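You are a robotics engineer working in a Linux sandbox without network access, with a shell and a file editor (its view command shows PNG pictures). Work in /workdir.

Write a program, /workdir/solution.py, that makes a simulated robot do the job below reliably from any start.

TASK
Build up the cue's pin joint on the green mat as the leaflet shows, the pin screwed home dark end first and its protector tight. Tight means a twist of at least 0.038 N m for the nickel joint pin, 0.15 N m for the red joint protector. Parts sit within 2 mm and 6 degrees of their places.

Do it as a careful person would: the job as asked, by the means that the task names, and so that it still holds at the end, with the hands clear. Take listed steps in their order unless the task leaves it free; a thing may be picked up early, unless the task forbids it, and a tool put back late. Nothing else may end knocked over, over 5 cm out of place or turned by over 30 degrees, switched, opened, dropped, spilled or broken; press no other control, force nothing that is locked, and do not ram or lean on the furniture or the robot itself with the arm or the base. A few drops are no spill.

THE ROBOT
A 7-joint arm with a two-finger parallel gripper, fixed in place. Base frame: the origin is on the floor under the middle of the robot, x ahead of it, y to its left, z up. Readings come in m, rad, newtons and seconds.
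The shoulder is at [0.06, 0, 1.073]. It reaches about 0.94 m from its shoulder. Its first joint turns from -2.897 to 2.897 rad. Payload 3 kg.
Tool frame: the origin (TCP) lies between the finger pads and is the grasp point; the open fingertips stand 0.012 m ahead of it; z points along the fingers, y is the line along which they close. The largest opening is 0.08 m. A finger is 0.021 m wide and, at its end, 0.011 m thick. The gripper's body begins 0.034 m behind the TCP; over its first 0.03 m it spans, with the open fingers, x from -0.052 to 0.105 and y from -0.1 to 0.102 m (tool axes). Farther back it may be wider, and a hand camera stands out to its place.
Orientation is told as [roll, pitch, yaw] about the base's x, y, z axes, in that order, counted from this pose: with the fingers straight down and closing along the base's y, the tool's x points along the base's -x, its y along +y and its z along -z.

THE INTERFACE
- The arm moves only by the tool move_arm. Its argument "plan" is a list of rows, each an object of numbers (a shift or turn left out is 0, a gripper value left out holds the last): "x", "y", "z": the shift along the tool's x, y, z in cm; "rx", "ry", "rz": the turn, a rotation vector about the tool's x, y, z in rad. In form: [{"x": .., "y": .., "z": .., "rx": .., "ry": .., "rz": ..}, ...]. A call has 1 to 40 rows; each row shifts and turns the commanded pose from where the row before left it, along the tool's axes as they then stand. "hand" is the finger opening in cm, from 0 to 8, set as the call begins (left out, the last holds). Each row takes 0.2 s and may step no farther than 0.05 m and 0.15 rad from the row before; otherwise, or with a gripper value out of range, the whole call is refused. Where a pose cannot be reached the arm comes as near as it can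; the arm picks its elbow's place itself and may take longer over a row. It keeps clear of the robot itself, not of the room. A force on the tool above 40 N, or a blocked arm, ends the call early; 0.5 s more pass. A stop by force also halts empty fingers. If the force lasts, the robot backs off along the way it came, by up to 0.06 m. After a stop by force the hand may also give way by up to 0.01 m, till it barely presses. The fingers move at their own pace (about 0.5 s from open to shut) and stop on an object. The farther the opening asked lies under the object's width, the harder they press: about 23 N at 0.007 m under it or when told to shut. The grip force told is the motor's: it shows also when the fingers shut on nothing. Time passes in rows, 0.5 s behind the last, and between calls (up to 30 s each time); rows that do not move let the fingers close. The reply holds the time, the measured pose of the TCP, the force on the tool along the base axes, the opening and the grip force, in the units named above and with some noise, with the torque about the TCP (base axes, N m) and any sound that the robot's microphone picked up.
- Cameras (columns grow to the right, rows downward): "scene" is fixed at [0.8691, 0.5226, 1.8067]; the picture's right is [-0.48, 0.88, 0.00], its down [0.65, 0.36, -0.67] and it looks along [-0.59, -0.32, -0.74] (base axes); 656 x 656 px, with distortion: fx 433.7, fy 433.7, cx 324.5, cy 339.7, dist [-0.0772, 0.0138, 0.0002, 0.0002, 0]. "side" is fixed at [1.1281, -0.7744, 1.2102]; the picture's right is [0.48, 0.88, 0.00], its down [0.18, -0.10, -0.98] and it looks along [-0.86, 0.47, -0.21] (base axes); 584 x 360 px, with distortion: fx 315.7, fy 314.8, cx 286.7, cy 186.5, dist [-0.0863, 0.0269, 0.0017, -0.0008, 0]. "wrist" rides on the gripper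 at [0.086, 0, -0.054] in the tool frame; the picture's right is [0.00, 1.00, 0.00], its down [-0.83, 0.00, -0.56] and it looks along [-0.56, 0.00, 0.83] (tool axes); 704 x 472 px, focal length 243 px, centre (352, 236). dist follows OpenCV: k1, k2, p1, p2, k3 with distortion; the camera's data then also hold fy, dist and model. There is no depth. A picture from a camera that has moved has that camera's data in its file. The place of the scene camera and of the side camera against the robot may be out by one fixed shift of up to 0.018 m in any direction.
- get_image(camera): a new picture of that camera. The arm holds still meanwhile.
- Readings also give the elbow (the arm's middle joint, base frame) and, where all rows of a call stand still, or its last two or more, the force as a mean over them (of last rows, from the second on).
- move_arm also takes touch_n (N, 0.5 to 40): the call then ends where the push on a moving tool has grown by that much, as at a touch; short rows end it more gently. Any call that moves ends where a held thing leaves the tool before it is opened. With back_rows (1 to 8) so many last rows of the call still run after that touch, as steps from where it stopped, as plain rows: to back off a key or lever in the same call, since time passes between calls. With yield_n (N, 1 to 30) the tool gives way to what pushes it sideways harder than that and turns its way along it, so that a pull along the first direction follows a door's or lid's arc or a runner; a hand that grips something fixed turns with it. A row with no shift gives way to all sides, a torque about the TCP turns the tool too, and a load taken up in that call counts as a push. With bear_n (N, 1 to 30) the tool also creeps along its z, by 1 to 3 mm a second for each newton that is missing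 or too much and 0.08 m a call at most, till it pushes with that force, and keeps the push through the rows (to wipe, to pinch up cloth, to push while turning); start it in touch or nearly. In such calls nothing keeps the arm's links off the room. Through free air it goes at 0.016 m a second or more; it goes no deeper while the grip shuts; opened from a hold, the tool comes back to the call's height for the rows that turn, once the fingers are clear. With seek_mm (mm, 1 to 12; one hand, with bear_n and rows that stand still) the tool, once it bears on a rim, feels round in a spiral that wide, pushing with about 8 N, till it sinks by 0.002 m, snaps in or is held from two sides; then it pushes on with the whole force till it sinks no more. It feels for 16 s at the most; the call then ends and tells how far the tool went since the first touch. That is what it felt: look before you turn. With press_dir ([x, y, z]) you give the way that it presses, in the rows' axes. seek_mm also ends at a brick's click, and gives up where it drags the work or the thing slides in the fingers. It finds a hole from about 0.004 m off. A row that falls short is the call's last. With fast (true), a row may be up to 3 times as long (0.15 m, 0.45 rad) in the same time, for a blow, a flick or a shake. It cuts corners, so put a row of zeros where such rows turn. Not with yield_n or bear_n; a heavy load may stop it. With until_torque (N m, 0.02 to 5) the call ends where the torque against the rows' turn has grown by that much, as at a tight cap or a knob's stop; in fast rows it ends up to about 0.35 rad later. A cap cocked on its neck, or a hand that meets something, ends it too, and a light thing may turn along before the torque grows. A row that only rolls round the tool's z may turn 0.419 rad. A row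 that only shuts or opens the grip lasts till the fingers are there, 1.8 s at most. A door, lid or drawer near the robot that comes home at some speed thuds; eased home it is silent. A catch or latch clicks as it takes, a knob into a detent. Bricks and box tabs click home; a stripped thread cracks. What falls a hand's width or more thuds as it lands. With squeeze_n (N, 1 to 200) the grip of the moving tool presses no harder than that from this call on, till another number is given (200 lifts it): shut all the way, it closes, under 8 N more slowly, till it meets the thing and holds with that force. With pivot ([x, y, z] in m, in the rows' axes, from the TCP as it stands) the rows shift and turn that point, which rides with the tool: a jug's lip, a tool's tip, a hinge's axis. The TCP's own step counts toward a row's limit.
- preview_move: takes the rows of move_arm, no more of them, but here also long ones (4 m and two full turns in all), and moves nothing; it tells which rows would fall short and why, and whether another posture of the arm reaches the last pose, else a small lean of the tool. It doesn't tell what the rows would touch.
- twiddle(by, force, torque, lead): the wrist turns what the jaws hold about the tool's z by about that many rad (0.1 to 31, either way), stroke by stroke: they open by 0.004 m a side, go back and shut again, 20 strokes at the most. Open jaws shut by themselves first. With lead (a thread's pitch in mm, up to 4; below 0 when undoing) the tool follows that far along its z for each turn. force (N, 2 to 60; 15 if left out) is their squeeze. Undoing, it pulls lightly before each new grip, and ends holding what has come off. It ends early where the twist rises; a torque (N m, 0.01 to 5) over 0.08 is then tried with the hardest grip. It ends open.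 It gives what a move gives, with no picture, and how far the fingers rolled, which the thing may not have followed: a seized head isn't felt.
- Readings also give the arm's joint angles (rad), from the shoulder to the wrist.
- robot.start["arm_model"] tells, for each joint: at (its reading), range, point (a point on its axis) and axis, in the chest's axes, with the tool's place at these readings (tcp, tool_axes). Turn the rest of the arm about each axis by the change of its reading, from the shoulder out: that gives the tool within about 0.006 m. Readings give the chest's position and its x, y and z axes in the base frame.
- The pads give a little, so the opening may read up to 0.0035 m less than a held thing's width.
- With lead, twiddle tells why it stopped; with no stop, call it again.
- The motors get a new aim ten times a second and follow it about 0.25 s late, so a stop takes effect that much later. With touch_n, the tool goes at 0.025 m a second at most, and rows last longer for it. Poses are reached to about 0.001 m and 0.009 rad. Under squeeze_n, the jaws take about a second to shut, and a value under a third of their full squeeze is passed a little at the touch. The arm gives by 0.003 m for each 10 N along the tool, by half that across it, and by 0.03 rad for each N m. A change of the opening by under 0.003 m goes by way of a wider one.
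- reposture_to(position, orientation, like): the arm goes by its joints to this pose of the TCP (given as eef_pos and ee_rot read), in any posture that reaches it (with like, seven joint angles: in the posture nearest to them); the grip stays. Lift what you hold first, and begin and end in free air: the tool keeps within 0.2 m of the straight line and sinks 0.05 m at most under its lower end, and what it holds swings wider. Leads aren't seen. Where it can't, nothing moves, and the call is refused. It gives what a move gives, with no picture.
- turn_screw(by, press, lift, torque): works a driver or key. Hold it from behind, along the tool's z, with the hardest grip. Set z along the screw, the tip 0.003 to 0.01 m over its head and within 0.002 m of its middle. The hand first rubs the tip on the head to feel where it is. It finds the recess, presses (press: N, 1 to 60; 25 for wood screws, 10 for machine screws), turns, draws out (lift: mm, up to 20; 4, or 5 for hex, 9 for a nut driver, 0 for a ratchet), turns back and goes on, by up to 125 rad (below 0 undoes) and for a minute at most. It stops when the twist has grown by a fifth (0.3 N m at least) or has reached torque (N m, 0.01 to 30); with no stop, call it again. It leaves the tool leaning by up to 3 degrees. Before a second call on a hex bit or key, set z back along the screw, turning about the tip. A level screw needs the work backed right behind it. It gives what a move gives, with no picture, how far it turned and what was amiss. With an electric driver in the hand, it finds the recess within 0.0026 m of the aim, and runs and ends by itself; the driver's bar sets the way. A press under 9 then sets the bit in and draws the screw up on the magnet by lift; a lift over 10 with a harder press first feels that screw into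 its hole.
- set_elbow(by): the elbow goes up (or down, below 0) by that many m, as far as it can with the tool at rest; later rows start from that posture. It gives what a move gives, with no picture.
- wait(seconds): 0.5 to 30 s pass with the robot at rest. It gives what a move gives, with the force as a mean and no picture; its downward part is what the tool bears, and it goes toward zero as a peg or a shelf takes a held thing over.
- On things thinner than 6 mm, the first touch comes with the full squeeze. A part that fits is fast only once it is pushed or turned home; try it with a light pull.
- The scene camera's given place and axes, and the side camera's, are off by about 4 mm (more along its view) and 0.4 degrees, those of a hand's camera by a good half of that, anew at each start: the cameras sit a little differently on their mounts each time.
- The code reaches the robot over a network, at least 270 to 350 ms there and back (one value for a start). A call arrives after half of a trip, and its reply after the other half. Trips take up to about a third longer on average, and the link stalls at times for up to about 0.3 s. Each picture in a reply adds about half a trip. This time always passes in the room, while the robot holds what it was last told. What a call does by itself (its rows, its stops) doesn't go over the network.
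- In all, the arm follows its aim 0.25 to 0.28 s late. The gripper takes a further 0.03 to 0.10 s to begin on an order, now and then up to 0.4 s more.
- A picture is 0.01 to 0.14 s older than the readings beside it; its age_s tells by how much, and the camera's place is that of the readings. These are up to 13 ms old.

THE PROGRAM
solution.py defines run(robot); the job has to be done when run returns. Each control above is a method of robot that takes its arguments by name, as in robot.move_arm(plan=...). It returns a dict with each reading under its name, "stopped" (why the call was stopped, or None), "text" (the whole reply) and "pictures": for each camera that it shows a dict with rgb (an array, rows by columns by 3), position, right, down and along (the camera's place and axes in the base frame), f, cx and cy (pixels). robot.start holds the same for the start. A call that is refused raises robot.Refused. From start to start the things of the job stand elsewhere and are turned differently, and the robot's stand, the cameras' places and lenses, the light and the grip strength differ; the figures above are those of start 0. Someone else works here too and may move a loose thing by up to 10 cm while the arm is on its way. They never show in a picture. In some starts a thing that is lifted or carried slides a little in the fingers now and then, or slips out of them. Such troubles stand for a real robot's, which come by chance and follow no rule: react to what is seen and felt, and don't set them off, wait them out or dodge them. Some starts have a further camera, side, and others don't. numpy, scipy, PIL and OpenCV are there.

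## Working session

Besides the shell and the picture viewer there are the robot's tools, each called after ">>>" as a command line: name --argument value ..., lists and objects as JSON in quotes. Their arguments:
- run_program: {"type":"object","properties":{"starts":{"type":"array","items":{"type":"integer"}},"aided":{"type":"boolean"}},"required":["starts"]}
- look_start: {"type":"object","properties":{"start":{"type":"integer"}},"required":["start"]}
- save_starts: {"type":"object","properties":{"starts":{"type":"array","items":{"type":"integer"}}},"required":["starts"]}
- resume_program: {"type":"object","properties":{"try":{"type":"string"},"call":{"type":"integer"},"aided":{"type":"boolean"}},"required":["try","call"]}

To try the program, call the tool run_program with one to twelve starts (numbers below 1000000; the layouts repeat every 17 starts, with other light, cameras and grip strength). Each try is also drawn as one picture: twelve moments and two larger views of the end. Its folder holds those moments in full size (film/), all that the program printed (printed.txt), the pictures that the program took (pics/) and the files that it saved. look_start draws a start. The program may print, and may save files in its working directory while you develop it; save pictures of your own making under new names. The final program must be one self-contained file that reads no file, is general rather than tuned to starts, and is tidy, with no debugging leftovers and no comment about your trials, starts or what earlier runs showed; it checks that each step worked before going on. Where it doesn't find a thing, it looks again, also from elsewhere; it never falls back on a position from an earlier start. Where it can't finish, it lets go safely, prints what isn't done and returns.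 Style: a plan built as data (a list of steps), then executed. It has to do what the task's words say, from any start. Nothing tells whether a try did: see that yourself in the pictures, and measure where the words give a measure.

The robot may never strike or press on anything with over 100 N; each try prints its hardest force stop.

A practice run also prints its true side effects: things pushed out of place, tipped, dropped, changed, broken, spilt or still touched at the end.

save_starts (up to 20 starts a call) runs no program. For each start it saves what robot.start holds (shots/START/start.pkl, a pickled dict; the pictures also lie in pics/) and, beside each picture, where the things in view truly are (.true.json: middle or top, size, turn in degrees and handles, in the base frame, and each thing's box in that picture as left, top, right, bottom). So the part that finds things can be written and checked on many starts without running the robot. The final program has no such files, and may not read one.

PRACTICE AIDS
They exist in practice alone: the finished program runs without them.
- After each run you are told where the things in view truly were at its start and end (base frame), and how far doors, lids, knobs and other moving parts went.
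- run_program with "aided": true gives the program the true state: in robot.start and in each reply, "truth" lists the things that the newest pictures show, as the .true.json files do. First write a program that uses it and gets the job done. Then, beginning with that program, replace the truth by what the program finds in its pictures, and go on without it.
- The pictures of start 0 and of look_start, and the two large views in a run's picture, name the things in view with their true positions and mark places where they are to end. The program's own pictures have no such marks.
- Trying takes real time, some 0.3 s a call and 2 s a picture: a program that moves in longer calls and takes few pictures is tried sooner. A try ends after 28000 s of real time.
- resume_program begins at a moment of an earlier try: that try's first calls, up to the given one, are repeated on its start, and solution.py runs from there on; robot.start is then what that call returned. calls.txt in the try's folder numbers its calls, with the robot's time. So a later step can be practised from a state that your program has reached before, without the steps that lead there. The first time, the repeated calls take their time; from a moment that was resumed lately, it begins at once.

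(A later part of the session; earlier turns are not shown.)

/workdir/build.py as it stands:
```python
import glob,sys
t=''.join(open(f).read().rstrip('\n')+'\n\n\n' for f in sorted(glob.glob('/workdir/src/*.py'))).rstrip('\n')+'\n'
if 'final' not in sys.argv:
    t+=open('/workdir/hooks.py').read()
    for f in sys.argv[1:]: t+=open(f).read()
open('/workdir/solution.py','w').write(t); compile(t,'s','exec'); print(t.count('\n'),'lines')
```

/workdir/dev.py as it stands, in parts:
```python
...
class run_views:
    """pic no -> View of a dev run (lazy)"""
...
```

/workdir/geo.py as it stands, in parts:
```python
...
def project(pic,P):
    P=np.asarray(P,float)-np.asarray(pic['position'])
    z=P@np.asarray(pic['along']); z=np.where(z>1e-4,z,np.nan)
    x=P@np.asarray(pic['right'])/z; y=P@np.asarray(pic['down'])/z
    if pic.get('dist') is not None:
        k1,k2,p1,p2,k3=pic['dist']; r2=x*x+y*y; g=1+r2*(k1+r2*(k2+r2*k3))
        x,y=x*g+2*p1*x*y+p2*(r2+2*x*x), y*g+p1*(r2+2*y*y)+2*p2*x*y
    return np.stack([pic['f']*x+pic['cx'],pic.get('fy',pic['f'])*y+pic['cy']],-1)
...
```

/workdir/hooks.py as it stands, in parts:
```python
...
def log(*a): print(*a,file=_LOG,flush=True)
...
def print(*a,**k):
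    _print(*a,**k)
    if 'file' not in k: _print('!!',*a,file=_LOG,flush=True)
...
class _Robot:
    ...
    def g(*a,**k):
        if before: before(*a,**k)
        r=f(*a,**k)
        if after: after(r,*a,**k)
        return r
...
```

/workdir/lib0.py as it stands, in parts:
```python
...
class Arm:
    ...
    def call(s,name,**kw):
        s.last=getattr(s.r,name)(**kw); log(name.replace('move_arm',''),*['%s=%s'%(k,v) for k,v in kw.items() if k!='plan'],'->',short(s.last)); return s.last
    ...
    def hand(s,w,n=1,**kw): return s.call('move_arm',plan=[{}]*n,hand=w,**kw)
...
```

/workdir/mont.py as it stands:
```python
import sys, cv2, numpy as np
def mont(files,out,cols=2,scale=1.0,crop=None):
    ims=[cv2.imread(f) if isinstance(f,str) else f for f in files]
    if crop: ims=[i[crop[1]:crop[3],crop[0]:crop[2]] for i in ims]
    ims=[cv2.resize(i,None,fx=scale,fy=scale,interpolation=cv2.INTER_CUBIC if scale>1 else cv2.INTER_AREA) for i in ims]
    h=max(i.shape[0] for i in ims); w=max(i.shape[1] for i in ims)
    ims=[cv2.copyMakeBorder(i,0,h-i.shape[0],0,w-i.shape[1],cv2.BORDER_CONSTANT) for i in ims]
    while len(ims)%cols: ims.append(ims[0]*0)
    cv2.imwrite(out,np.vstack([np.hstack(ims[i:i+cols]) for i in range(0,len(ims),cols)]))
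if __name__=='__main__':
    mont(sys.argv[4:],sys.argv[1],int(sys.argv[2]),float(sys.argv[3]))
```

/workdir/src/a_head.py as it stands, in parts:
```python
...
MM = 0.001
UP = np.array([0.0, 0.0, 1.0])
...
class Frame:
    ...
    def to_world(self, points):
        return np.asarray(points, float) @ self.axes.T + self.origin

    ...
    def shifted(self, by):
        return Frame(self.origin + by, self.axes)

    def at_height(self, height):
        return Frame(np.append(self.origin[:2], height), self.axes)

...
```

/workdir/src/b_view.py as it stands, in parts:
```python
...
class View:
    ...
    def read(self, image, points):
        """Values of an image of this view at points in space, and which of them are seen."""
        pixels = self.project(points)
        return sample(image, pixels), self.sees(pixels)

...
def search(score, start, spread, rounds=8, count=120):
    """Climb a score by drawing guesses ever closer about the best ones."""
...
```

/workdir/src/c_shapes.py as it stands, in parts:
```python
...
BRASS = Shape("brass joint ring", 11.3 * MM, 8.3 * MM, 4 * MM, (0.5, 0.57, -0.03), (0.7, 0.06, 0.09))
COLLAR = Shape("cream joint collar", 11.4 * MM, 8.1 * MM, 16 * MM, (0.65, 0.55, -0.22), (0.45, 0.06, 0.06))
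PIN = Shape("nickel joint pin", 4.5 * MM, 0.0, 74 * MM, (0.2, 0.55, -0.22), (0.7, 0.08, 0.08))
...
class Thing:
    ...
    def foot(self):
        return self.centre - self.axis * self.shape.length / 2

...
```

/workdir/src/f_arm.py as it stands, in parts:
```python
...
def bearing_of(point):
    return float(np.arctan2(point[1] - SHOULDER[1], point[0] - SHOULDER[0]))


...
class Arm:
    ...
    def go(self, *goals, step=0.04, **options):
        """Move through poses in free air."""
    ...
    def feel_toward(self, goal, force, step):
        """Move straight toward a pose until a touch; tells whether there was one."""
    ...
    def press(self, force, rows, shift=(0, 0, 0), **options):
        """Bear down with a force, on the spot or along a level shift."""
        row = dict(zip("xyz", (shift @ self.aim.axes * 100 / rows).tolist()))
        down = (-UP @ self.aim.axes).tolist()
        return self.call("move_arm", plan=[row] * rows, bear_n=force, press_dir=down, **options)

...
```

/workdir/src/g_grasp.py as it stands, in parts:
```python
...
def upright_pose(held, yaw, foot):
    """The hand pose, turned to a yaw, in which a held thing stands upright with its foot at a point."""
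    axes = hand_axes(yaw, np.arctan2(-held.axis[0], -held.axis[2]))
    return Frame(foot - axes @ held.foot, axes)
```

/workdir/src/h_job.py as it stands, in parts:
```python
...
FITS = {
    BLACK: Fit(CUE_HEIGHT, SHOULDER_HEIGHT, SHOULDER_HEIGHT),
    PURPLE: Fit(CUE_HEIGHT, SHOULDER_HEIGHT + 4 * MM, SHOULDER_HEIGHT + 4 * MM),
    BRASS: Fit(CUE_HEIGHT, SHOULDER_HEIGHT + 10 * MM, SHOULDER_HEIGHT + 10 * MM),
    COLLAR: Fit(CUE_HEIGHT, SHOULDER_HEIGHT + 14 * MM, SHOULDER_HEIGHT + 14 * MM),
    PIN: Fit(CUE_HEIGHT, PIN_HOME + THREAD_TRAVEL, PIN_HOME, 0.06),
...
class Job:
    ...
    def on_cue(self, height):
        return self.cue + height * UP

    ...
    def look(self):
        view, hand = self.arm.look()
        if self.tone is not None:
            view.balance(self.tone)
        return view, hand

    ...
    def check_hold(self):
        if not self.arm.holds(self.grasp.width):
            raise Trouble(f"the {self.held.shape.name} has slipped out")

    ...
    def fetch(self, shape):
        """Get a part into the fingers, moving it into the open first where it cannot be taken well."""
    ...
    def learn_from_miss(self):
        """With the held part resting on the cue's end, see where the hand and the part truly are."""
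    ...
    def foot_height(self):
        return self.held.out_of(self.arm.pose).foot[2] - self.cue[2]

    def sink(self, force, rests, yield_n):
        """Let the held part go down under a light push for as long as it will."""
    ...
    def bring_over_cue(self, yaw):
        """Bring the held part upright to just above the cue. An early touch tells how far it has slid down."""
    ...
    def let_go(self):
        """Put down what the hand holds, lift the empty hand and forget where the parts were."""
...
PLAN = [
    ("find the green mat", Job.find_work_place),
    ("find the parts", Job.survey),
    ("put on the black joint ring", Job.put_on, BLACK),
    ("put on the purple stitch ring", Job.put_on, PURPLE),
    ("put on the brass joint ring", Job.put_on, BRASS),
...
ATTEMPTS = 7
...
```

```bash
cd /workdir && awk '/STEP put on the brass/{f=1} /STEP let go/{if(f)exit} f' runs/037_start93/log.txt | cut -c1-150 | sed -n '12,75p'; ls runs/037_start93/pics | sed -n '50,60p'; cat > /tmp/mv.py <<'EOF'
exec(open('/workdir/dev.py').read())
V=run_views('runs/037_start93'); ims=[]
for k in (26,27,28,29,30,31,33,34,35,39,49,50):
    v=V[k]; c=v.project(v.hand.to_world([0,0,0.0104])); 
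    im=cv2.getRectSubPix((255*(v.raw/255)**0.6).astype(np.uint8)[...,::-1].copy(),(101,81),(float(c[0]),float(c[1])-8)); im=cv2.resize(im,None,fx=3.6,fy=3.6,interpolation=cv2.INTER_CUBIC)
    cv2.putText(im,str(k),(5,20),0,0.7,(0,0,255),2); ims.append(im)
cv2.imwrite('v/mv.png',np.vstack([np.hstack(ims[i:i+4]) for i in (0,4,8)]))
EOF
python /tmp/mv.py
```

```text
    #95 mv4 bear_n=1.5 t257 p 510.4 500.1 751.3 r 0.00 -0.00 1.44 F -0.4 -0.8 1.9 M -0.02 w 36.9 g 0 
    #96 mv6 t259 p 510.4 500.1 751.4 r 0.00 -0.01 1.44 F -0.3 0.1 0.4 M -0.04 w 36.9 g 0 
  DOWN -1.1
    #97 mv3 hand=0 t261 p 508.8 500.4 752.3 r 0.00 -0.01 1.44 F 0.0 0.0 -0.2 M 0.03 w 21.3 g 27 
    #98 mv11 t264 p 509.7 500.4 871.5 r 0.00 -0.00 1.44 F 0.0 -0.9 -0.6 M 0.02 w 21.3 g 27 
  HELD [ 0.  -0.  10.4] pitch -0.0
  POSE [340.4 703.2 814.5]  yaw 0.38 lean -0 w 33 low 0 cost 0.0 room 5.0
    #100 mv10 t267 p 343.4 704.8 868.3 r 0.00 -0.00 1.57 F -0.1 0.6 -1.0 M -0.02 w 21.3 g 27 
  ONE pic 26 brass [343.1 705.3 857.8] tilt 0 sc 0.67 err [ 0.1  2.3 -1.2] ttilt 0 moved [0.2 0.2 0. ]
  ONE pic 26 brass [343.  704.7 858.2] tilt 0 sc 0.67 err [ 0.   1.7 -0.8] ttilt 0 moved [ 0.1 -0.4  0.5]
  HELD [-0.2 -0.  10.4] pitch 0.0
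  TRUE in hand [1.8 0.4 9.3] tilt 0 centre [0.343, 0.703, 0.859]
    #102 mv13 touch_n=3 t272 p 339.6 704.2 847.2 r 0.00 -0.00 1.57 F -0.1 0.1 0.0 M 0.00 w 21.3 g 27 
    #103 mv2 t273 p 339.6 704.2 847.2 r 0.00 -0.00 1.57 F -0.1 0.2 -0.2 M 0.01 w 21.3 g 27 
    #104 mv16 touch_n=1.5 t276 p 339.7 702.7 833.5 r 0.00 -0.00 1.57 F 0.0 0.8 0.8 M 0.02 w 21.3 g 27 stopped in row 11: TOUCH
    #105 mv10 bear_n=2 yield_n=1 t279 p 340.2 703.0 832.4 r -0.00 0.01 1.57 F 0.5 1.4 1.6 M -0.02 w 21.3 g 27 
  SINK 2 over rest 17.9
  MISS pic 27 [-1.1  0.4] held [1.2 0.  9.2]
    #107 mv4 t282 p 339.0 704.6 842.1 r 0.00 0.01 1.57 F -0.4 0.6 -0.1 M 0.04 w 21.3 g 27 
  OFFER brass [0.7 0. ] False
    #108 mv2 t284 p 341.1 704.0 841.2 r 0.00 0.01 1.57 F -0.8 -0.1 0.1 M 0.00 w 21.3 g 27 
    #109 mv13 touch_n=1.5 t286 p 340.3 703.7 832.1 r 0.00 -0.00 1.57 F -0.7 -0.6 1.3 M -0.01 w 21.3 g 28 stopped in row 8: TOUCH
    #110 mv10 bear_n=2 yield_n=1 t289 p 340.1 704.6 832.8 r 0.00 -0.00 1.57 F -0.4 -0.6 1.6 M -0.02 w 21.3 g 27 
  SINK 2 over rest 19.5
  MISS pic 28 [-1.8  0.1] held [2.3 0.  8.3]
    #112 mv3 t291 p 341.9 704.1 839.6 r 0.00 -0.00 1.57 F 0.5 -0.1 -0.8 M -0.01 w 21.3 g 27 
  OFFER brass [0. 0.] False
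    #113 mv2 t292 p 340.6 704.4 838.9 r 0.00 0.00 1.57 F 0.3 0.3 -0.4 M 0.03 w 21.3 g 27 
    #114 mv12 touch_n=1.5 t295 p 341.0 706.3 833.3 r 0.00 0.00 1.57 F -0.4 -0.5 1.1 M 0.00 w 21.3 g 27 stopped in row 6: TOUCH
    #115 mv10 bear_n=2 yield_n=1 t297 p 339.9 707.0 834.4 r 0.00 0.00 1.57 F 0.2 -0.1 1.7 M 0.01 w 21.3 g 27 
  SINK 2 over rest 22.0
  MISS pic 29 [2.9 0.3] held [-0.4 -0.  10.5]
    #117 mv3 t300 p 339.8 704.7 839.3 r 0.00 0.00 1.57 F -0.3 -0.8 -0.2 M 0.03 w 21.3 g 26 
  OFFER brass [0. 0.] False
    #118 mv2 t301 p 339.3 701.9 838.9 r 0.00 -0.01 1.57 F -0.6 0.0 0.3 M -0.01 w 21.3 g 27 
    #119 mv12 touch_n=1.5 t304 p 340.7 702.9 833.0 r 0.00 -0.01 1.57 F 0.4 1.5 -0.1 M 0.05 w 21.3 g 27 stopped in row 7: TOUCH
    #120 mv10 bear_n=2 yield_n=1 t306 p 340.7 703.4 832.5 r 0.00 -0.01 1.57 F -0.0 1.2 1.7 M 0.00 w 21.3 g 27 
  SINK 2 over rest 17.8
  MISS pic 30 [-1.3  0. ] held [1.8 0.  8.8]
    #122 mv4 t309 p 339.8 704.8 841.5 r 0.00 -0.01 1.57 F -0.9 -0.2 0.9 M 0.01 w 21.3 g 27 
  OFFER brass [-1.  0.] False
    #123 mv2 t310 p 340.7 706.3 841.1 r 0.01 0.00 1.57 F -0.5 -0.7 -0.3 M 0.01 w 21.3 g 27 
    #124 mv13 touch_n=1.5 t313 p 340.5 704.4 834.0 r 0.01 0.00 1.57 F 0.2 0.1 0.3 M 0.04 w 21.3 g 28 stopped in row 8: TOUCH
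    #125 mv10 bear_n=2 yield_n=1 t316 p 340.5 704.2 833.8 r 0.01 0.01 1.57 F -0.2 -0.8 2.1 M -0.02 w 21.3 g 26 
  SINK 2 over rest 20.9
  MISS pic 31 [0.1 0.1] held [ 1.5 -0.   9. ]
    #127 mv3 t318 p 339.2 705.7 839.1 r 0.01 0.00 1.57 F 0.1 -0.4 0.4 M -0.02 w 21.3 g 27 
  OFFER brass [1. 0.] False
    #128 mv4 t320 p 341.3 705.0 869.3 r 0.00 -0.00 1.58 F -0.2 0.7 -0.8 M 0.01 w 21.3 g 27 
  ONE pic 32 brass [340.9 703.5 860. ] tilt 0 sc 0.64 err [-0.1  0.5 -0. ] ttilt 1 moved [0.1 0.1 0. ]
  ONE pic 32 brass [341.  705.2 858.6] tilt 0 sc 0.68 err [ 0.   2.2 -1.4] ttilt 1 moved [ 0.1  1.8 -1.4]
  HELD [ 1.4 -0.   9. ] pitch 0.0
  TRUE in hand [2.  0.3 9.3] tilt 1 centre [0.341, 0.703, 0.86]
    #130 mv14 touch_n=3 t325 p 339.9 704.4 843.3 r -0.00 0.00 1.57 F -0.1 0.3 -0.7 M 0.00 w 21.3 g 27 
    #131 mv2 t326 p 340.9 706.3 843.0 r -0.00 0.00 1.57 F -1.0 -1.0 0.4 M 0.02 w 21.3 g 27 
    #132 mv15 touch_n=1.5 t329 p 340.0 705.3 834.5 r -0.00 0.00 1.57 F -0.5 -1.0 0.9 M 0.02 w 21.3 g 27 stopped in row 11: TOUCH
    #133 mv10 bear_n=2 yield_n=1 t332 p 340.3 703.7 833.2 r -0.00 0.00 1.57 F -0.3 -0.6 1.9 M 0.00 w 21.3 g 27 
  SINK 2 over rest 20.1
  MISS pic 33 [ 0.2 -0.2] held [ 1.3 -0.   9.1]
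    #135 mv3 t334 p 341.3 704.2 838.6 r -0.00 0.00 1.57 F 0.7 0.2 -1.2 M -0.01 w 21.3 g 27 
  OFFER brass [0. 0.] False
    #136 mv2 t336 p 340.1 701.8 840.3 r -0.00 0.00 1.57 F 0.3 0.3 0.2 M -0.01 w 21.3 g 27 
    #137 mv12 touch_n=1.5 t338 p 340.5 702.0 834.7 r -0.00 0.00 1.57 F 0.0 -0.1 -0.3 M 0.00 w 21.3 g 27 stopped in row 6: TOUCH
    #138 mv10 bear_n=2 yield_n=1 t340 p 340.5 702.1 834.6 r -0.00 0.00 1.57 F -0.0 -0.1 2.1 M -0.02 w 21.3 g 27 
107_wrist.png
110_wrist.json
110_wrist.png
112_wrist.json
112_wrist.png
118_wrist.json
118_wrist.png
128_wrist.json
128_wrist.png
134_wrist.json
134_wrist.png
```

View /workdir/v/mv.png

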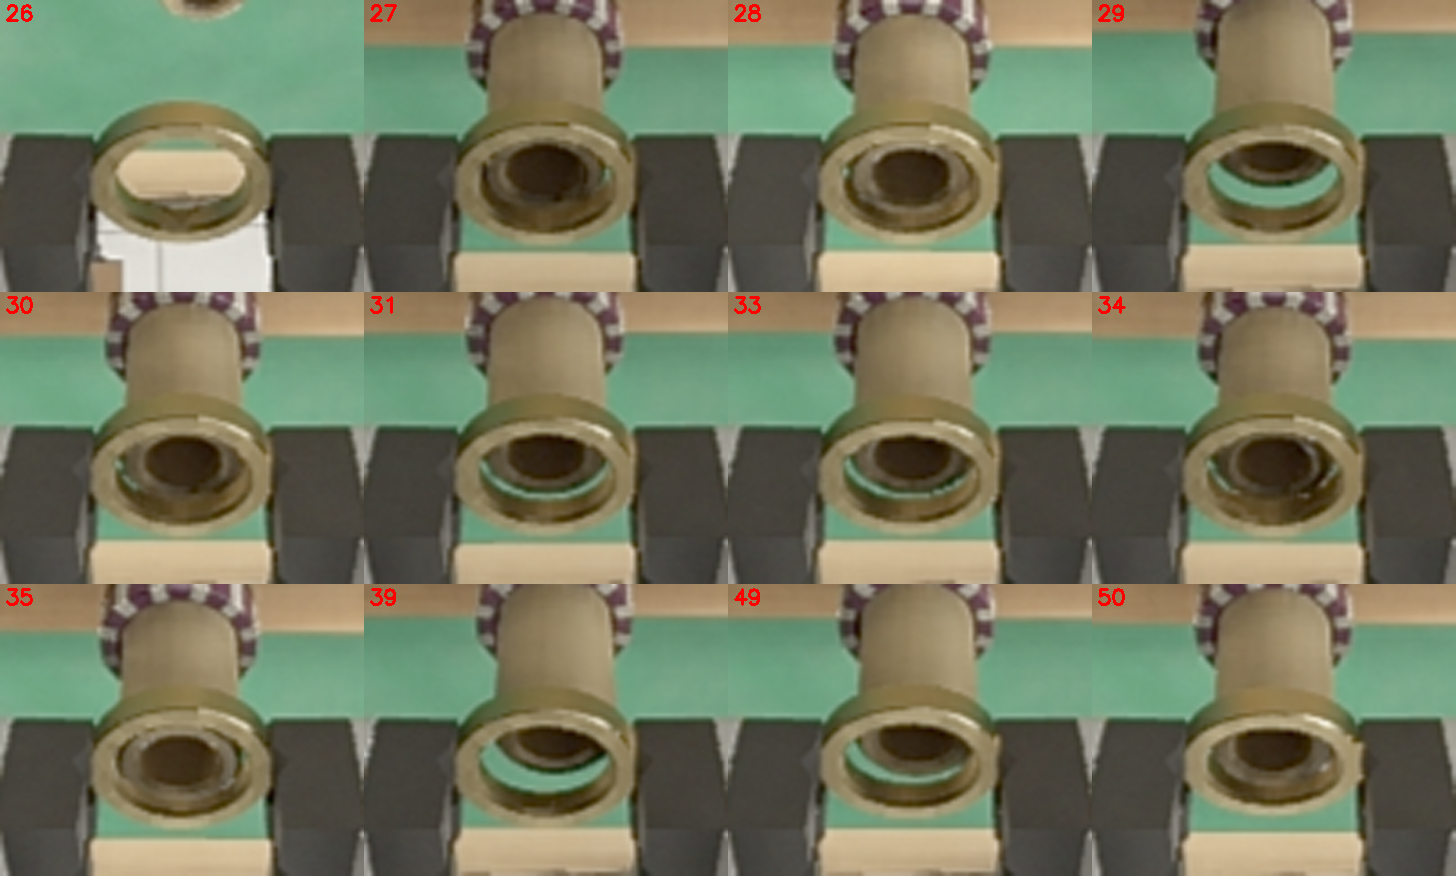

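```bash
cd /workdir && python - <<'EOF'
import glob,re,collections
import numpy as np
rows=[]
for f in sorted(glob.glob('runs/03[137]_*/log.txt')+glob.glob('runs/027_*/log.txt')):
    L=open(f).read().split('\n'); cnt=collections.OrderedDict(); g=re.search(r'hand=0 yield.* g (\d+)','\n'.join(L))
    F=None
    for l in L:
        m=re.search(r'bear_n=2 yield_n=1 .* F (\S+) (\S+) (\S+) ',l)
        if m: F=[float(x) for x in m.groups()]
        m=re.search(r'SINK 2 over rest (\S+)',l)
        if m: over=float(m[1])
        m=re.search(r'MISS pic \d+ \[(.*?)\]',l)
        if m: rows.append((f,np.hypot(*F[:2]),F[2],[float(x) for x in m[1].split()]))
        m=re.search(r'OFFER (\w+) .* (True|False)',l)
        if m: cnt.setdefault(m[1],''); cnt[m[1]]+='+' if m[2]=='True' else '-'
    print(f[5:-8],g and g[1],' '.join(k[:3]+v for k,v in cnt.items()))
s=np.array([r[1] for r in rows]); d=np.array([np.hypot(*r[3]) for r in rows])
print(len(rows)); 
for lo,hi in ((0,0.4),(0.4,0.8),(0.8,1.2),(1.2,9)): m=(s>=lo)&(s<hi); print(lo,hi,m.sum(),np.percentile(d[m],[10,50,90]).round(1))
EOF
```

```text
027_start34 41 bla--+ pur------+ bra-+ cre-+ nic---+ red--+
027_start38 39 bla+ pur-+ bra+ cre----+ nic+ red+
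027_start39 27 bla+ pur--+ bra-+ cre+ nic-+ red+
027_start40 28 bla--+ pur+ bra-+ cre+ nic-+ red+
027_start43 44 bla+ pur-----+ bra+ cre-+ nic-+ red+
027_start46 35 bla--+ pur+ bra-+ cre-----+ nic-+ red+
027_start47 37 bla+ pur-+ bra+ cre-+ nic+ red+
027_start48 24 bla+ pur+ bra+ cre+ nic--+ red+
027_start49 36 bla+ pur--+ bra+ cre--+ nic-+ red+
031_start85 43 bla-+ pur+ bra-+ cre-+ nic-+ red+
031_start86 22 bla-+ pur+ bra---+ cre+ nic-+ red-+
031_start87 41 bla+ pur-+ bra+ cre--+ nic-+ red+
031_start88 23 bla+ pur+ bra---+ cre-+ nic-+ red+
031_start89 40 bla+ pur-----+ bra-+ cre+ nic---+ red+
031_start90 44 bla---+ pur+ bra+ cre---+ nic+ red+
031_start91 40 bla+ pur+ bra+ cre---+ nic-+ red+
031_start92 33 bla+ pur--+ bra+ cre--+ nic-+ red+
031_start93 27 bla+ pur--+ bra-+ cre+ nic-+ red+
033_start100 31 bla+ pur---+ bra+ cre-+ nic-+ red+
033_start101 38 bla---+ pur+ bra-+ cre-+ nic-+ red+
033_start94 28 bla+ pur+ bra--+ cre+ nic+ red+
033_start95 39 bla+ pur-+ bra+ cre-----+ nic-+ red-+
033_start96 32 bla+ pur+ bra---+ cre---+ nic-----+ red-+
033_start97 35 bla+ pur+ bra+ cre+ nic---+ red+
033_start98 36 bla+ pur-+ bra-+ cre+ nic---+ red-+
033_start99 40 bla------+ pur--+ bra+ cre--+ nic-+ red--+
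037_start48 24 bla-----+ pur-+ bra+ cre-+ nic-+ red+
037_start85 43 bla-----+ pur-+ bra+ cre+ nic-----+ red+
037_start86 21 bla+ pur+ bra+ cre+ nic+ red+
037_start88 23 bla-----+ pur+ bra+ cre+ nic--+ red+
037_start90 44 bla+ pur+ bra-+ cre-+ nic-+ red+
037_start93 27 bla+ pur+ bra------------------------------+ cre+ nic+ red--+
216
0 0.4 63 [1.  2.5 6.3]
0.4 0.8 62 [0.6 1.3 3.3]
0.8 1.2 57 [0.5 1.  1.7]
1.2 9 34 [0.6 1.3 2.4]
```

```bash
cd /workdir && cat > off.py <<'EOF'


# dev only: what gets a part on after a first gentle push has failed?
_rs=np.random.default_rng(int(_time.time()*1e3)%9999)
def _second(j,kind):
    force={'A':2,'B':3.5,'C':2,'D':3}[kind]
    if kind in 'AB': j.arm.press(force,12,yield_n=1)
    else:
        down=-UP@j.arm.aim.axes
        rows=[dict(zip(('rx','ry','rz'),(0.04*s*down).tolist())) for s in (1,1,-1,-1,-1,-1,1,1,1,1,-1,-1)]
        j.arm.call('move_arm',plan=rows,bear_n=force,press_dir=down.tolist(),yield_n=1,pivot=j.held.foot.tolist())
    j.sink(2,FITS[j.held.shape].rests,1)
def _trials(j,sh,n):
    fit=FITS[sh]; done=0
    while done<n:
        j.fetch(sh); yaw=bearing_of(j.cue)+0.4; j.bring_over_cue(yaw)
        while done<n:
            done+=1; off=_rs.normal(0,0.6*MM,2)
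            pose=upright_pose(j.held,yaw,j.on_cue(fit.meets)+np.append(off,0)); j.arm.go(pose.at_height(j.arm.aim.origin[2]))
            j.arm.feel_toward(pose.shifted(-9*MM*UP),1.5,1.5*MM); j.sink(2,fit.meets-9*MM,1); d1=fit.meets-j.foot_height(); F=j.arm.reading['mean force']; kind='-'; d=d1
            if d1<7*MM:
                kind='ABCD'[done%4]; _second(j,kind); d=fit.meets-j.foot_height()
            if d<7*MM: j.learn_from_miss()
            else: j.look()
            tilt=_T.get(sh.name,{}).get('tilt',-1)
            log('TRIAL',sh.name.split()[0],kind,'on' if d>7*MM else 'miss','d1 %.1f d %.1f side %.1f tilt %s'%(d1*1000,d*1000,np.hypot(*F[:2]),tilt))
            if d>7*MM: j.arm.call('move_arm',plan=[{'z':-(d+7*MM)*100/14}]*14,yield_n=1)
            else: j.arm.go(j.arm.aim.shifted((7*MM+max(0,d))*UP),step=0.004)
            j.check_hold()
            if tilt>4: break
            if d>7*MM: j.bring_over_cue(yaw)
        j.let_go()
PLAN[2:]=[('t',_trials,BRASS,44),('t',_trials,COLLAR,24),('t',_trials,PIN,24)]; ATTEMPTS=2
EOF
python build.py off.py
```

```text
1831 lines
```

>>> run_program --starts '[93,92,90,94,99]' --aided true

```text
start 93: the program crashed; ended at 176 s after 59 calls; force stops 0; side effects: joint brass is still touched; picture: runs/038_start93/film.png
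truly, at the start (base frame, m): black joint ring middle [0.514, 0.475, 0.742], turned 139.0 degrees; purple stitch ring middle [0.284, 0.486, 0.743], turned -111.0 degrees; brass joint ring middle [0.509, 0.499, 0.742], turned -72.0 degrees; cream joint collar middle [0.433, 0.492, 0.748], turned 87.0 degrees; nickel joint pin middle [0.422, 0.566, 0.788], turned -2.0 degrees; red joint protector middle [0.456, 0.725, 0.764], turned 143.0 degrees
truly, at the end (base frame, m): brass joint ring middle [0.34, 0.703, 0.817], turned -77.0 degrees; cream joint collar middle [0.433, 0.492, 0.748], turned 87.0 degrees; nickel joint pin middle [0.422, 0.566, 0.788], turned -2.0 degrees; red joint protector middle [0.456, 0.725, 0.764], turned 143.0 degrees; joint parts board middle [0.341, 0.57, 0.755], turned -2.0 degrees; pin joint leaflet middle [0.277, 0.952, 0.873], turned 5.0 degrees; green tip tin middle [0.09, 0.673, 0.748], turned -6.0 degrees; blue chalk box middle [0.09, 0.578, 0.751], turned 8.0 degrees; cracked sleeve middle [0.66, 0.683, 0.818], turned 0.0 degrees; cream butt cap middle [0.66, 0.683, 0.872], turned 0.0 degrees; screw-in bumper middle [0.66, 0.683, 0.875], turned 0.0 degrees; white mailer right inner wall middle [-0.012, 0.6, 0.741], turned to 0.0 degrees (shut 90.0, open 0.0); white mailer right back ear middle [-0.088, 0.683, 0.741], turned to 0.0 degrees (shut 90.0, open 0.0); white mailer right outer wall middle [-0.078, 0.6, 0.741], turned to -0.0 degrees (shut 90.0, open 0.0); white mailer right lid wing middle [-0.094, 0.769, 0.741], turned to 0.0 degrees (shut 90.0, open 0.0)
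truly, parts that move: white mailer right inner wall turns from 90 (shut) to 0 (open) degrees: 0 at the start, 0 to 0 on the way, 0 at the end; white mailer right wall top turns from 90 (shut) to 0 (open) degrees: 0 at the start, 0 to 0 on the way, 0 at the end; white mailer right outer wall turns from 90 (shut) to 0 (open) degrees: -0 at the start, -0 to -0 on the way, -0 at the end; white mailer right front ear turns from 90 (shut) to 0 (open) degrees: -0 at the start, -0 to -0 on the way, -0 at the end; white mailer right back ear turns from 90 (shut) to 0 (open) degrees: 0 at the start, 0 to 0 on the way, 0 at the end; white mailer right lid wing turns from 90 (shut) to 0 (open) degrees: 0 at the start, 0 to 0 on the way, 0 at the end
Traceback (most recent call last):
  File "solution.py", line 1795, in run
    try: _run(_Robot(robot))
         ~~~~^^^^^^^^^^^^^^^
  File "solution.py", line 1716, in run
    if attempt(robot, label, action, job, *arguments):
       ~~~~~~~^^^^^^^^^^^^^^^^^^^^^^^^^^^^^^^^^^^^^^^
  File "solution.py", line 1759, in g
    r=f(*a,**k)
  File "solution.py", line 1705, in attempt
    action(*arguments)
    ~~~~~~^^^^^^^^^^^^
  File "solution.py", line 1820, in _trials
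    kind='ABCD'[done%4]; _second(j,kind); d=fit.meets-j.foot_height()
                         ~~~~~~~^^^^^^^^
  File "solution.py", line 1809, in _second
    j.arm.call('move_arm',plan=rows,bear_n=force,press_dir=down.tolist(),yield_n=1,pivot=j.held.foot.tolist())
    ~~~~~~~~~~^^^^^^^^^^^^^^^^^^^^^^^^^^^^^^^^^^^^^^^^^^^^^^^^^^^^^^^^^^^^^^^^^^^^^^^^^^^^^^^^^^^^^^^^^^^^^^^^
  File "solution.py", line 866, in call
    self.reading = getattr(self.robot, control)(**arguments)
                   ~~~~~~~~~~~~~~~~~~~~~~~~~~~~^^^^^^^^^^^^^
  File "solution.py", line 1748, in f
    else: log('    #%d'%s.n,name.replace('move_arm','mv%d'%len(kw.get('plan',[]))),*['%s=%.3g'%(k,v) for k,v in kw.items() if k not in('plan','press_dir')],_short(r))
                                                                                     ~~~~~~~~~^~~~~~
TypeError: must be real number, not list

start 92: the program crashed; ended at 182 s after 63 calls; force stops 0; side effects: joint brass is still touched; picture: runs/038_start92/film.png
truly, at the start (base frame, m): black joint ring middle [0.393, 0.498, 0.747], turned 161.0 degrees; purple stitch ring middle [0.264, 0.36, 0.743], turned -148.0 degrees; cream joint collar middle [0.375, 0.395, 0.748], turned -79.0 degrees; nickel joint pin middle [0.386, 0.456, 0.788], turned -1.0 degrees; red joint protector middle [0.173, 0.663, 0.764], turned -124.0 degrees; joint parts board middle [0.305, 0.458, 0.755], turned -1.0 degrees; screw-in bumper middle [0.66, 0.583, 0.875], turned 0.0 degrees; cream butt cap middle [0.66, 0.583, 0.872], turned 0.0 degrees; cracked sleeve middle [0.66, 0.583, 0.818], turned 0.0 degrees; blue chalk box middle [0.09, 0.478, 0.751], turned 8.0 degrees; green tip tin middle [0.09, 0.573, 0.748],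 turned -6.0 degrees
truly, at the end (base frame, m): black joint ring middle [0.393, 0.498, 0.747], turned 161.0 degrees; brass joint ring middle [0.34, 0.603, 0.817], turned -91.0 degrees; cream joint collar middle [0.375, 0.395, 0.748], turned -79.0 degrees; nickel joint pin middle [0.386, 0.456, 0.788], turned -1.0 degrees; red joint protector middle [0.173, 0.663, 0.764], turned -124.0 degrees; joint parts board middle [0.305, 0.458, 0.755], turned -1.0 degrees; green tip tin middle [0.09, 0.573, 0.748], turned -6.0 degrees; pin joint leaflet middle [0.257, 0.867, 0.873], turned -8.0 degrees; blue chalk box middle [0.09, 0.478, 0.751], turned 8.0 degrees; cracked sleeve middle [0.66, 0.583, 0.818], turned 0.0 degrees; cream butt cap middle [0.66, 0.583, 0.872], turned 0.0 degrees; screw-in bumper middle [0.66, 0.583, 0.875], turned 0.0 degrees; white mailer right inner wall middle [-0.012, 0.5, 0.741], turned to 0.0 degrees (shut 90.0, open 0.0); white mailer right back ear middle [-0.088, 0.583, 0.741], turned to 0.0 degrees (shut 90.0, open 0.0); white mailer right outer wall middle [-0.078, 0.5, 0.741], turned to -0.0 degrees (shut 90.0, open 0.0); white mailer right lid wing middle [-0.094, 0.669, 0.741], turned to 0.0 degrees (shut 90.0, open 0.0)
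truly, parts that move: white mailer right inner wall turns from 90 (shut) to 0 (open) degrees: 0 at the start, 0 to 0 on the way, 0 at the end; white mailer right wall top turns from 90 (shut) to 0 (open) degrees: 0 at the start, 0 to 0 on the way, 0 at the end; white mailer right outer wall turns from 90 (shut) to 0 (open) degrees: -0 at the start, -0 to -0 on the way, -0 at the end; white mailer right front ear turns from 90 (shut) to 0 (open) degrees: -0 at the start, -0 to -0 on the way, -0 at the end; white mailer right back ear turns from 90 (shut) to 0 (open) degrees: 0 at the start, 0 to 0 on the way, 0 at the end; white mailer right lid wing turns from 90 (shut) to 0 (open) degrees: 0 at the start, 0 to 0 on the way, 0 at the end; white mailer front wall turns from 90 (shut) to 0 (open) degrees: 0 at the start, 0 to 0 on the way, 0 at the end
Traceback (most recent call last):
  File "solution.py", line 1795, in run
    try: _run(_Robot(robot))
         ~~~~^^^^^^^^^^^^^^^
  File "solution.py", line 1716, in run
    if attempt(robot, label, action, job, *arguments):
       ~~~~~~~^^^^^^^^^^^^^^^^^^^^^^^^^^^^^^^^^^^^^^^
  File "solution.py", line 1759, in g
    r=f(*a,**k)
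  File "solution.py", line 1705, in attempt
    action(*arguments)
    ~~~~~~^^^^^^^^^^^^
  File "solution.py", line 1820, in _trials
    kind='ABCD'[done%4]; _second(j,kind); d=fit.meets-j.foot_height()
                         ~~~~~~~^^^^^^^^
  File "solution.py", line 1809, in _second
    j.arm.call('move_arm',plan=rows,bear_n=force,press_dir=down.tolist(),yield_n=1,pivot=j.held.foot.tolist())
    ~~~~~~~~~~^^^^^^^^^^^^^^^^^^^^^^^^^^^^^^^^^^^^^^^^^^^^^^^^^^^^^^^^^^^^^^^^^^^^^^^^^^^^^^^^^^^^^^^^^^^^^^^^
  File "solution.py", line 866, in call
    self.reading = getattr(self.robot, control)(**arguments)
                   ~~~~~~~~~~~~~~~~~~~~~~~~~~~~^^^^^^^^^^^^^
  File "solution.py", line 1748, in f
    else: log('    #%d'%s.n,name.replace('move_arm','mv%d'%len(kw.get('plan',[]))),*['%s=%.3g'%(k,v) for k,v in kw.items() if k not in('plan','press_dir')],_short(r))
                                                                                     ~~~~~~~~~^~~~~~
TypeError: must be real number, not list

start 90: the program crashed; ended at 160 s after 55 calls; force stops 0; side effects: joint brass is still touched; picture: runs/038_start90/film.png
truly, at the start (base frame, m): black joint ring middle [0.202, 0.533, 0.742], turned 24.0 degrees; purple stitch ring middle [0.508, 0.553, 0.743], turned 41.0 degrees; brass joint ring middle [0.293, 0.448, 0.742], turned 118.0 degrees; cream joint collar middle [0.306, 0.584, 0.748], turned 36.0 degrees; nickel joint pin middle [0.458, 0.507, 0.788], turned -2.0 degrees; red joint protector middle [0.478, 0.71, 0.764], turned -87.0 degrees; joint parts board middle [0.377, 0.509, 0.755], turned -2.0 degrees; blue chalk box middle [0.14, 0.528, 0.751], turned 8.0 degrees
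truly, at the end (base frame, m): purple stitch ring middle [0.508, 0.553, 0.743], turned 41.0 degrees; brass joint ring middle [0.39, 0.653, 0.815], turned 122.0 degrees; cream joint collar middle [0.306, 0.584, 0.748], turned 36.0 degrees; nickel joint pin middle [0.458, 0.507, 0.788], turned -2.0 degrees; red joint protector middle [0.478, 0.71, 0.764], turned -87.0 degrees; joint parts board middle [0.377, 0.509, 0.755], turned -2.0 degrees; green tip tin middle [0.14, 0.623, 0.748], turned -6.0 degrees; blue chalk box middle [0.14, 0.528, 0.751], turned 8.0 degrees; pin joint leaflet middle [0.313, 0.951, 0.873], turned -3.0 degrees; cracked sleeve middle [0.71, 0.633, 0.818], turned 0.0 degrees; cream butt cap middle [0.71, 0.633, 0.872], turned 0.0 degrees; screw-in bumper middle [0.71, 0.633, 0.875], turned 0.0 degrees; white mailer right inner wall middle [0.038, 0.55, 0.741], turned to 0.0 degrees (shut 90.0, open 0.0); white mailer right back ear middle [-0.038, 0.633, 0.741], turned to 0.0 degrees (shut 90.0, open 0.0); white mailer right outer wall middle [-0.028, 0.55, 0.741], turned to -0.0 degrees (shut 90.0, open 0.0); white mailer right lid wing middle [-0.044, 0.719, 0.741], turned to 0.0 degrees (shut 90.0, open 0.0)
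truly, parts that move: white mailer right inner wall turns from 90 (shut) to 0 (open) degrees: 0 at the start, 0 to 0 on the way, 0 at the end; white mailer right wall top turns from 90 (shut) to 0 (open) degrees: 0 at the start, 0 to 0 on the way, 0 at the end; white mailer right outer wall turns from 90 (shut) to 0 (open) degrees: -0 at the start, -0 to -0 on the way, -0 at the end; white mailer right front ear turns from 90 (shut) to 0 (open) degrees: -0 at the start, -0 to -0 on the way, -0 at the end; white mailer right back ear turns from 90 (shut) to 0 (open) degrees: 0 at the start, 0 to 0 on the way, 0 at the end; white mailer right lid wing turns from 90 (shut) to 0 (open) degrees: 0 at the start, 0 to 0 on the way, 0 at the end; white mailer front wall turns from 90 (shut) to 0 (open) degrees: 0 at the start, 0 to 0 on the way, 0 at the end
Traceback (most recent call last):
  File "solution.py", line 1795, in run
    try: _run(_Robot(robot))
         ~~~~^^^^^^^^^^^^^^^
  File "solution.py", line 1716, in run
    if attempt(robot, label, action, job, *arguments):
       ~~~~~~~^^^^^^^^^^^^^^^^^^^^^^^^^^^^^^^^^^^^^^^
  File "solution.py", line 1759, in g
    r=f(*a,**k)
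  File "solution.py", line 1705, in attempt
    action(*arguments)
    ~~~~~~^^^^^^^^^^^^
  File "solution.py", line 1820, in _trials
    kind='ABCD'[done%4]; _second(j,kind); d=fit.meets-j.foot_height()
                         ~~~~~~~^^^^^^^^
  File "solution.py", line 1809, in _second
    j.arm.call('move_arm',plan=rows,bear_n=force,press_dir=down.tolist(),yield_n=1,pivot=j.held.foot.tolist())
    ~~~~~~~~~~^^^^^^^^^^^^^^^^^^^^^^^^^^^^^^^^^^^^^^^^^^^^^^^^^^^^^^^^^^^^^^^^^^^^^^^^^^^^^^^^^^^^^^^^^^^^^^^^
  File "solution.py", line 866, in call
    self.reading = getattr(self.robot, control)(**arguments)
                   ~~~~~~~~~~~~~~~~~~~~~~~~~~~~^^^^^^^^^^^^^
  File "solution.py", line 1748, in f
    else: log('    #%d'%s.n,name.replace('move_arm','mv%d'%len(kw.get('plan',[]))),*['%s=%.3g'%(k,v) for k,v in kw.items() if k not in('plan','press_dir')],_short(r))
                                                                                     ~~~~~~~~~^~~~~~
TypeError: must be real number, not list

start 94: the program crashed; ended at 170 s after 57 calls; force stops 0; side effects: joint brass is still touched; picture: runs/038_start94/film.png
truly, at the start (base frame, m): black joint ring middle [0.136, 0.51, 0.742], turned -132.0 degrees; purple stitch ring middle [0.232, 0.664, 0.743], turned 151.0 degrees; brass joint ring middle [0.146, 0.665, 0.742], turned 147.0 degrees; cream joint collar middle [0.45, 0.667, 0.748], turned -84.0 degrees; nickel joint pin middle [0.39, 0.585, 0.788], turned -4.0 degrees; red joint protector middle [0.258, 0.508, 0.764], turned -90.0 degrees; white mailer right front ear middle [-0.138, 0.567, 0.741], turned to -0.0 degrees (shut 90.0, open 0.0); blue chalk box middle [0.04, 0.628, 0.751], turned 8.0 degrees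; white mailer right inner wall middle [-0.062, 0.65, 0.741], turned to 0.0 degrees (shut 90.0, open 0.0); white mailer front wall middle [-0.245, 0.566, 0.741], turned to 0.0 degrees (shut 90.0, open 0.0); white mailer right wall top middle [-0.095, 0.65, 0.741], turned to 0.0 degrees (shut 90.0, open 0.0); white mailer right outer wall middle [-0.128, 0.65, 0.741], turned to -0.0 degrees (shut 90.0, open 0.0); white mailer middle [-0.245, 0.65, 0.741], turned 0.0 degrees; green tip tin middle [0.04, 0.723, 0.748], turned -6.0 degrees
truly, at the end (base frame, m): purple stitch ring middle [0.232, 0.664, 0.743], turned 151.0 degrees; brass joint ring middle [0.29, 0.753, 0.815], turned 143.0 degrees; cream joint collar middle [0.45, 0.667, 0.748], turned -84.0 degrees; nickel joint pin middle [0.39, 0.585, 0.788], turned -4.0 degrees; red joint protector middle [0.258, 0.508, 0.764], turned -90.0 degrees; joint parts board middle [0.31, 0.591, 0.755], turned -4.0 degrees; pin joint leaflet middle [0.226, 0.932, 0.873], turned 18.0 degrees; green tip tin middle [0.04, 0.723, 0.748], turned -6.0 degrees; blue chalk box middle [0.04, 0.628, 0.751], turned 8.0 degrees; cracked sleeve middle [0.61, 0.733, 0.818], turned 0.0 degrees; cream butt cap middle [0.61, 0.733, 0.872], turned 0.0 degrees; screw-in bumper middle [0.61, 0.733, 0.875], turned 0.0 degrees; white mailer right inner wall middle [-0.062, 0.65, 0.741], turned to 0.0 degrees (shut 90.0, open 0.0); white mailer right back ear middle [-0.138, 0.733, 0.741], turned to 0.0 degrees (shut 90.0, open 0.0); white mailer right outer wall middle [-0.128, 0.65, 0.741], turned to -0.0 degrees (shut 90.0, open 0.0); white mailer right lid wing middle [-0.144, 0.819, 0.741], turned to 0.0 degrees (shut 90.0, open 0.0)
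truly, parts that move: white mailer right front ear turns from 90 (shut) to 0 (open) degrees: -0 at the start, -0 to -0 on the way, -0 at the end; white mailer right inner wall turns from 90 (shut) to 0 (open) degrees: 0 at the start, 0 to 0 on the way, 0 at the end; white mailer front wall turns from 90 (shut) to 0 (open) degrees: 0 at the start, 0 to 0 on the way, 0 at the end; white mailer right wall top turns from 90 (shut) to 0 (open) degrees: 0 at the start, 0 to 0 on the way, 0 at the end; white mailer right outer wall turns from 90 (shut) to 0 (open) degrees: -0 at the start, -0 to -0 on the way, -0 at the end; white mailer right back ear turns from 90 (shut) to 0 (open) degrees: 0 at the start, 0 to 0 on the way, 0 at the end; white mailer right lid wing turns from 90 (shut) to 0 (open) degrees: 0 at the start, 0 to 0 on the way, 0 at the end; white mailer back wall turns from 90 (shut) to 0 (open) degrees: -0 at the start, -0 to -0 on the way, -0 at the end
Traceback (most recent call last):
  File "solution.py", line 1795, in run
    try: _run(_Robot(robot))
         ~~~~^^^^^^^^^^^^^^^
  File "solution.py", line 1716, in run
    if attempt(robot, label, action, job, *arguments):
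       ~~~~~~~^^^^^^^^^^^^^^^^^^^^^^^^^^^^^^^^^^^^^^^
  File "solution.py", line 1759, in g
    r=f(*a,**k)
  File "solution.py", line 1705, in attempt
    action(*arguments)
    ~~~~~~^^^^^^^^^^^^
  File "solution.py", line 1820, in _trials
    kind='ABCD'[done%4]; _second(j,kind); d=fit.meets-j.foot_height()
                         ~~~~~~~^^^^^^^^
  File "solution.py", line 1809, in _second
    j.arm.call('move_arm',plan=rows,bear_n=force,press_dir=down.tolist(),yield_n=1,pivot=j.held.foot.tolist())
    ~~~~~~~~~~^^^^^^^^^^^^^^^^^^^^^^^^^^^^^^^^^^^^^^^^^^^^^^^^^^^^^^^^^^^^^^^^^^^^^^^^^^^^^^^^^^^^^^^^^^^^^^^^
  File "solution.py", line 866, in call
    self.reading = getattr(self.robot, control)(**arguments)
                   ~~~~~~~~~~~~~~~~~~~~~~~~~~~~^^^^^^^^^^^^^
  File "solution.py", line 1748, in f
    else: log('    #%d'%s.n,name.replace('move_arm','mv%d'%len(kw.get('plan',[]))),*['%s=%.3g'%(k,v) for k,v in kw.items() if k not in('plan','press_dir')],_short(r))
                                                                                     ~~~~~~~~~^~~~~~
TypeError: must be real number, not list

start 99: the program crashed; ended at 323 s after 104 calls; force stops 0; side effects: joint brass is still touched; picture: runs/038_start99/film.png
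truly, at the start (base frame, m): black joint ring middle [0.038, 0.437, 0.742], turned -81.0 degrees; purple stitch ring middle [0.32, 0.419, 0.743], turned 85.0 degrees; brass joint ring middle [0.241, 0.467, 0.749], turned -141.0 degrees; cream joint collar middle [0.022, 0.417, 0.748], turned -68.0 degrees; nickel joint pin middle [0.271, 0.503, 0.788], turned 0.0 degrees; red joint protector middle [0.359, 0.581, 0.764], turned 168.0 degrees; joint parts board middle [0.19, 0.503, 0.755], turned 0.0 degrees; blue chalk box middle [-0.06, 0.528, 0.751], turned 8.0 degrees; green tip tin middle [-0.06, 0.623, 0.748], turned -6.0 degrees; white mailer right inner wall middle [-0.162, 0.55, 0.741], turned to 0.0 degrees (shut 90.0, open 0.0); pin joint leaflet middle [0.135, 0.904, 0.873], turned 5.0 degrees; white mailer right outer wall middle [-0.228, 0.55, 0.741], turned to -0.0 degrees (shut 90.0, open 0.0); white mailer right front ear middle [-0.238, 0.467, 0.741], turned to -0.0 degrees (shut 90.0, open 0.0); white mailer right back ear middle [-0.238, 0.633, 0.741], turned to 0.0 degrees (shut 90.0, open 0.0)
truly, at the end (base frame, m): brass joint ring middle [0.19, 0.653, 0.816], turned -23.0 degrees; cream joint collar middle [0.022, 0.417, 0.748], turned -68.0 degrees; red joint protector middle [0.359, 0.581, 0.764], turned 168.0 degrees; joint parts board middle [0.19, 0.504, 0.755], turned 0.0 degrees; pin joint leaflet middle [0.135, 0.904, 0.873], turned 5.0 degrees; green tip tin middle [-0.06, 0.623, 0.748], turned -6.0 degrees; blue chalk box middle [-0.06, 0.528, 0.751], turned 8.0 degrees; cracked sleeve middle [0.51, 0.633, 0.818], turned 0.0 degrees; white mailer right inner wall middle [-0.162, 0.55, 0.741], turned to 0.0 degrees (shut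 90.0, open 0.0); white mailer right back ear middle [-0.238, 0.633, 0.741], turned to 0.0 degrees (shut 90.0, open 0.0); white mailer right outer wall middle [-0.228, 0.55, 0.741], turned to -0.0 degrees (shut 90.0, open 0.0); white mailer right lid wing middle [-0.244, 0.719, 0.741], turned to 0.0 degrees (shut 90.0, open 0.0)
truly, parts that move: white mailer right inner wall turns from 90 (shut) to 0 (open) degrees: 0 at the start, 0 to 0 on the way, 0 at the end; white mailer right outer wall turns from 90 (shut) to 0 (open) degrees: -0 at the start, -0 to -0 on the way, -0 at the end; white mailer right front ear turns from 90 (shut) to 0 (open) degrees: -0 at the start, -0 to -0 on the way, -0 at the end; white mailer right back ear turns from 90 (shut) to 0 (open) degrees: 0 at the start, 0 to 0 on the way, 0 at the end; white mailer right wall top turns from 90 (shut) to 0 (open) degrees: 0 at the start, 0 to 0 on the way, 0 at the end; white mailer right lid wing turns from 90 (shut) to 0 (open) degrees: 0 at the start, 0 to 0 on the way, 0 at the end; white mailer back wall turns from 90 (shut) to 0 (open) degrees: -0 at the start, -0 to -0 on the way, -0 at the end; white mailer lid turns from 90 (shut) to 0 (open) degrees: -0 at the start, -0 to -0 on the way, -0 at the end
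t: the brass joint ring is not to be seen
Traceback (most recent call last):
  File "solution.py", line 1795, in run
    try: _run(_Robot(robot))
         ~~~~^^^^^^^^^^^^^^^
  File "solution.py", line 1716, in run
    if attempt(robot, label, action, job, *arguments):
       ~~~~~~~^^^^^^^^^^^^^^^^^^^^^^^^^^^^^^^^^^^^^^^
  File "solution.py", line 1759, in g
    r=f(*a,**k)
  File "solution.py", line 1705, in attempt
    action(*arguments)
    ~~~~~~^^^^^^^^^^^^
  File "solution.py", line 1820, in _trials
    kind='ABCD'[done%4]; _second(j,kind); d=fit.meets-j.foot_height()
                         ~~~~~~~^^^^^^^^
  File "solution.py", line 1809, in _second
    j.arm.call('move_arm',plan=rows,bear_n=force,press_dir=down.tolist(),yield_n=1,pivot=j.held.foot.tolist())
    ~~~~~~~~~~^^^^^^^^^^^^^^^^^^^^^^^^^^^^^^^^^^^^^^^^^^^^^^^^^^^^^^^^^^^^^^^^^^^^^^^^^^^^^^^^^^^^^^^^^^^^^^^^
  File "solution.py", line 866, in call
    self.reading = getattr(self.robot, control)(**arguments)
                   ~~~~~~~~~~~~~~~~~~~~~~~~~~~~^^^^^^^^^^^^^
  File "solution.py", line 1748, in f
    else: log('    #%d'%s.n,name.replace('move_arm','mv%d'%len(kw.get('plan',[]))),*['%s=%.3g'%(k,v) for k,v in kw.items() if k not in('plan','press_dir')],_short(r))
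                                                                                     ~~~~~~~~~^~~~~~
TypeError: must be real number, not list
```

```bash
cd /workdir && cat > /tmp/tr.py <<'EOF'
import glob,collections,sys
C=collections.defaultdict(lambda:[0,0,0])
for f in sorted(glob.glob('/workdir/runs/%s_*/log.txt'%sys.argv[1])):
    s=''
    for l in open(f):
        if l.startswith('!!'): s+=' [%s] '%l[3:60].strip()
        if l.startswith('TRIAL'):
            w=l.split(); c=C[w[1],w[2]]; c[0]+=w[3]=='on'; c[1]+=1; c[2]+=float(w[-1])>4
            s+=('+' if w[2]=='-' else w[2] if w[3]=='on' else w[2].lower())+'!'*(float(w[-1])>4)
    print(f.split('/')[-2],s)
for k in sorted(C): print(k,'on %d of %d, tipped %d'%tuple(C[k]))
EOF
python /tmp/tr.py 038
```

```text
038_start90 +
038_start92 ++
038_start93 B
038_start94 B
038_start99  [t: the brass joint ring is not to be seen] b!
('brass', '-') on 3 of 3, tipped 0
('brass', 'B') on 2 of 3, tipped 1
```

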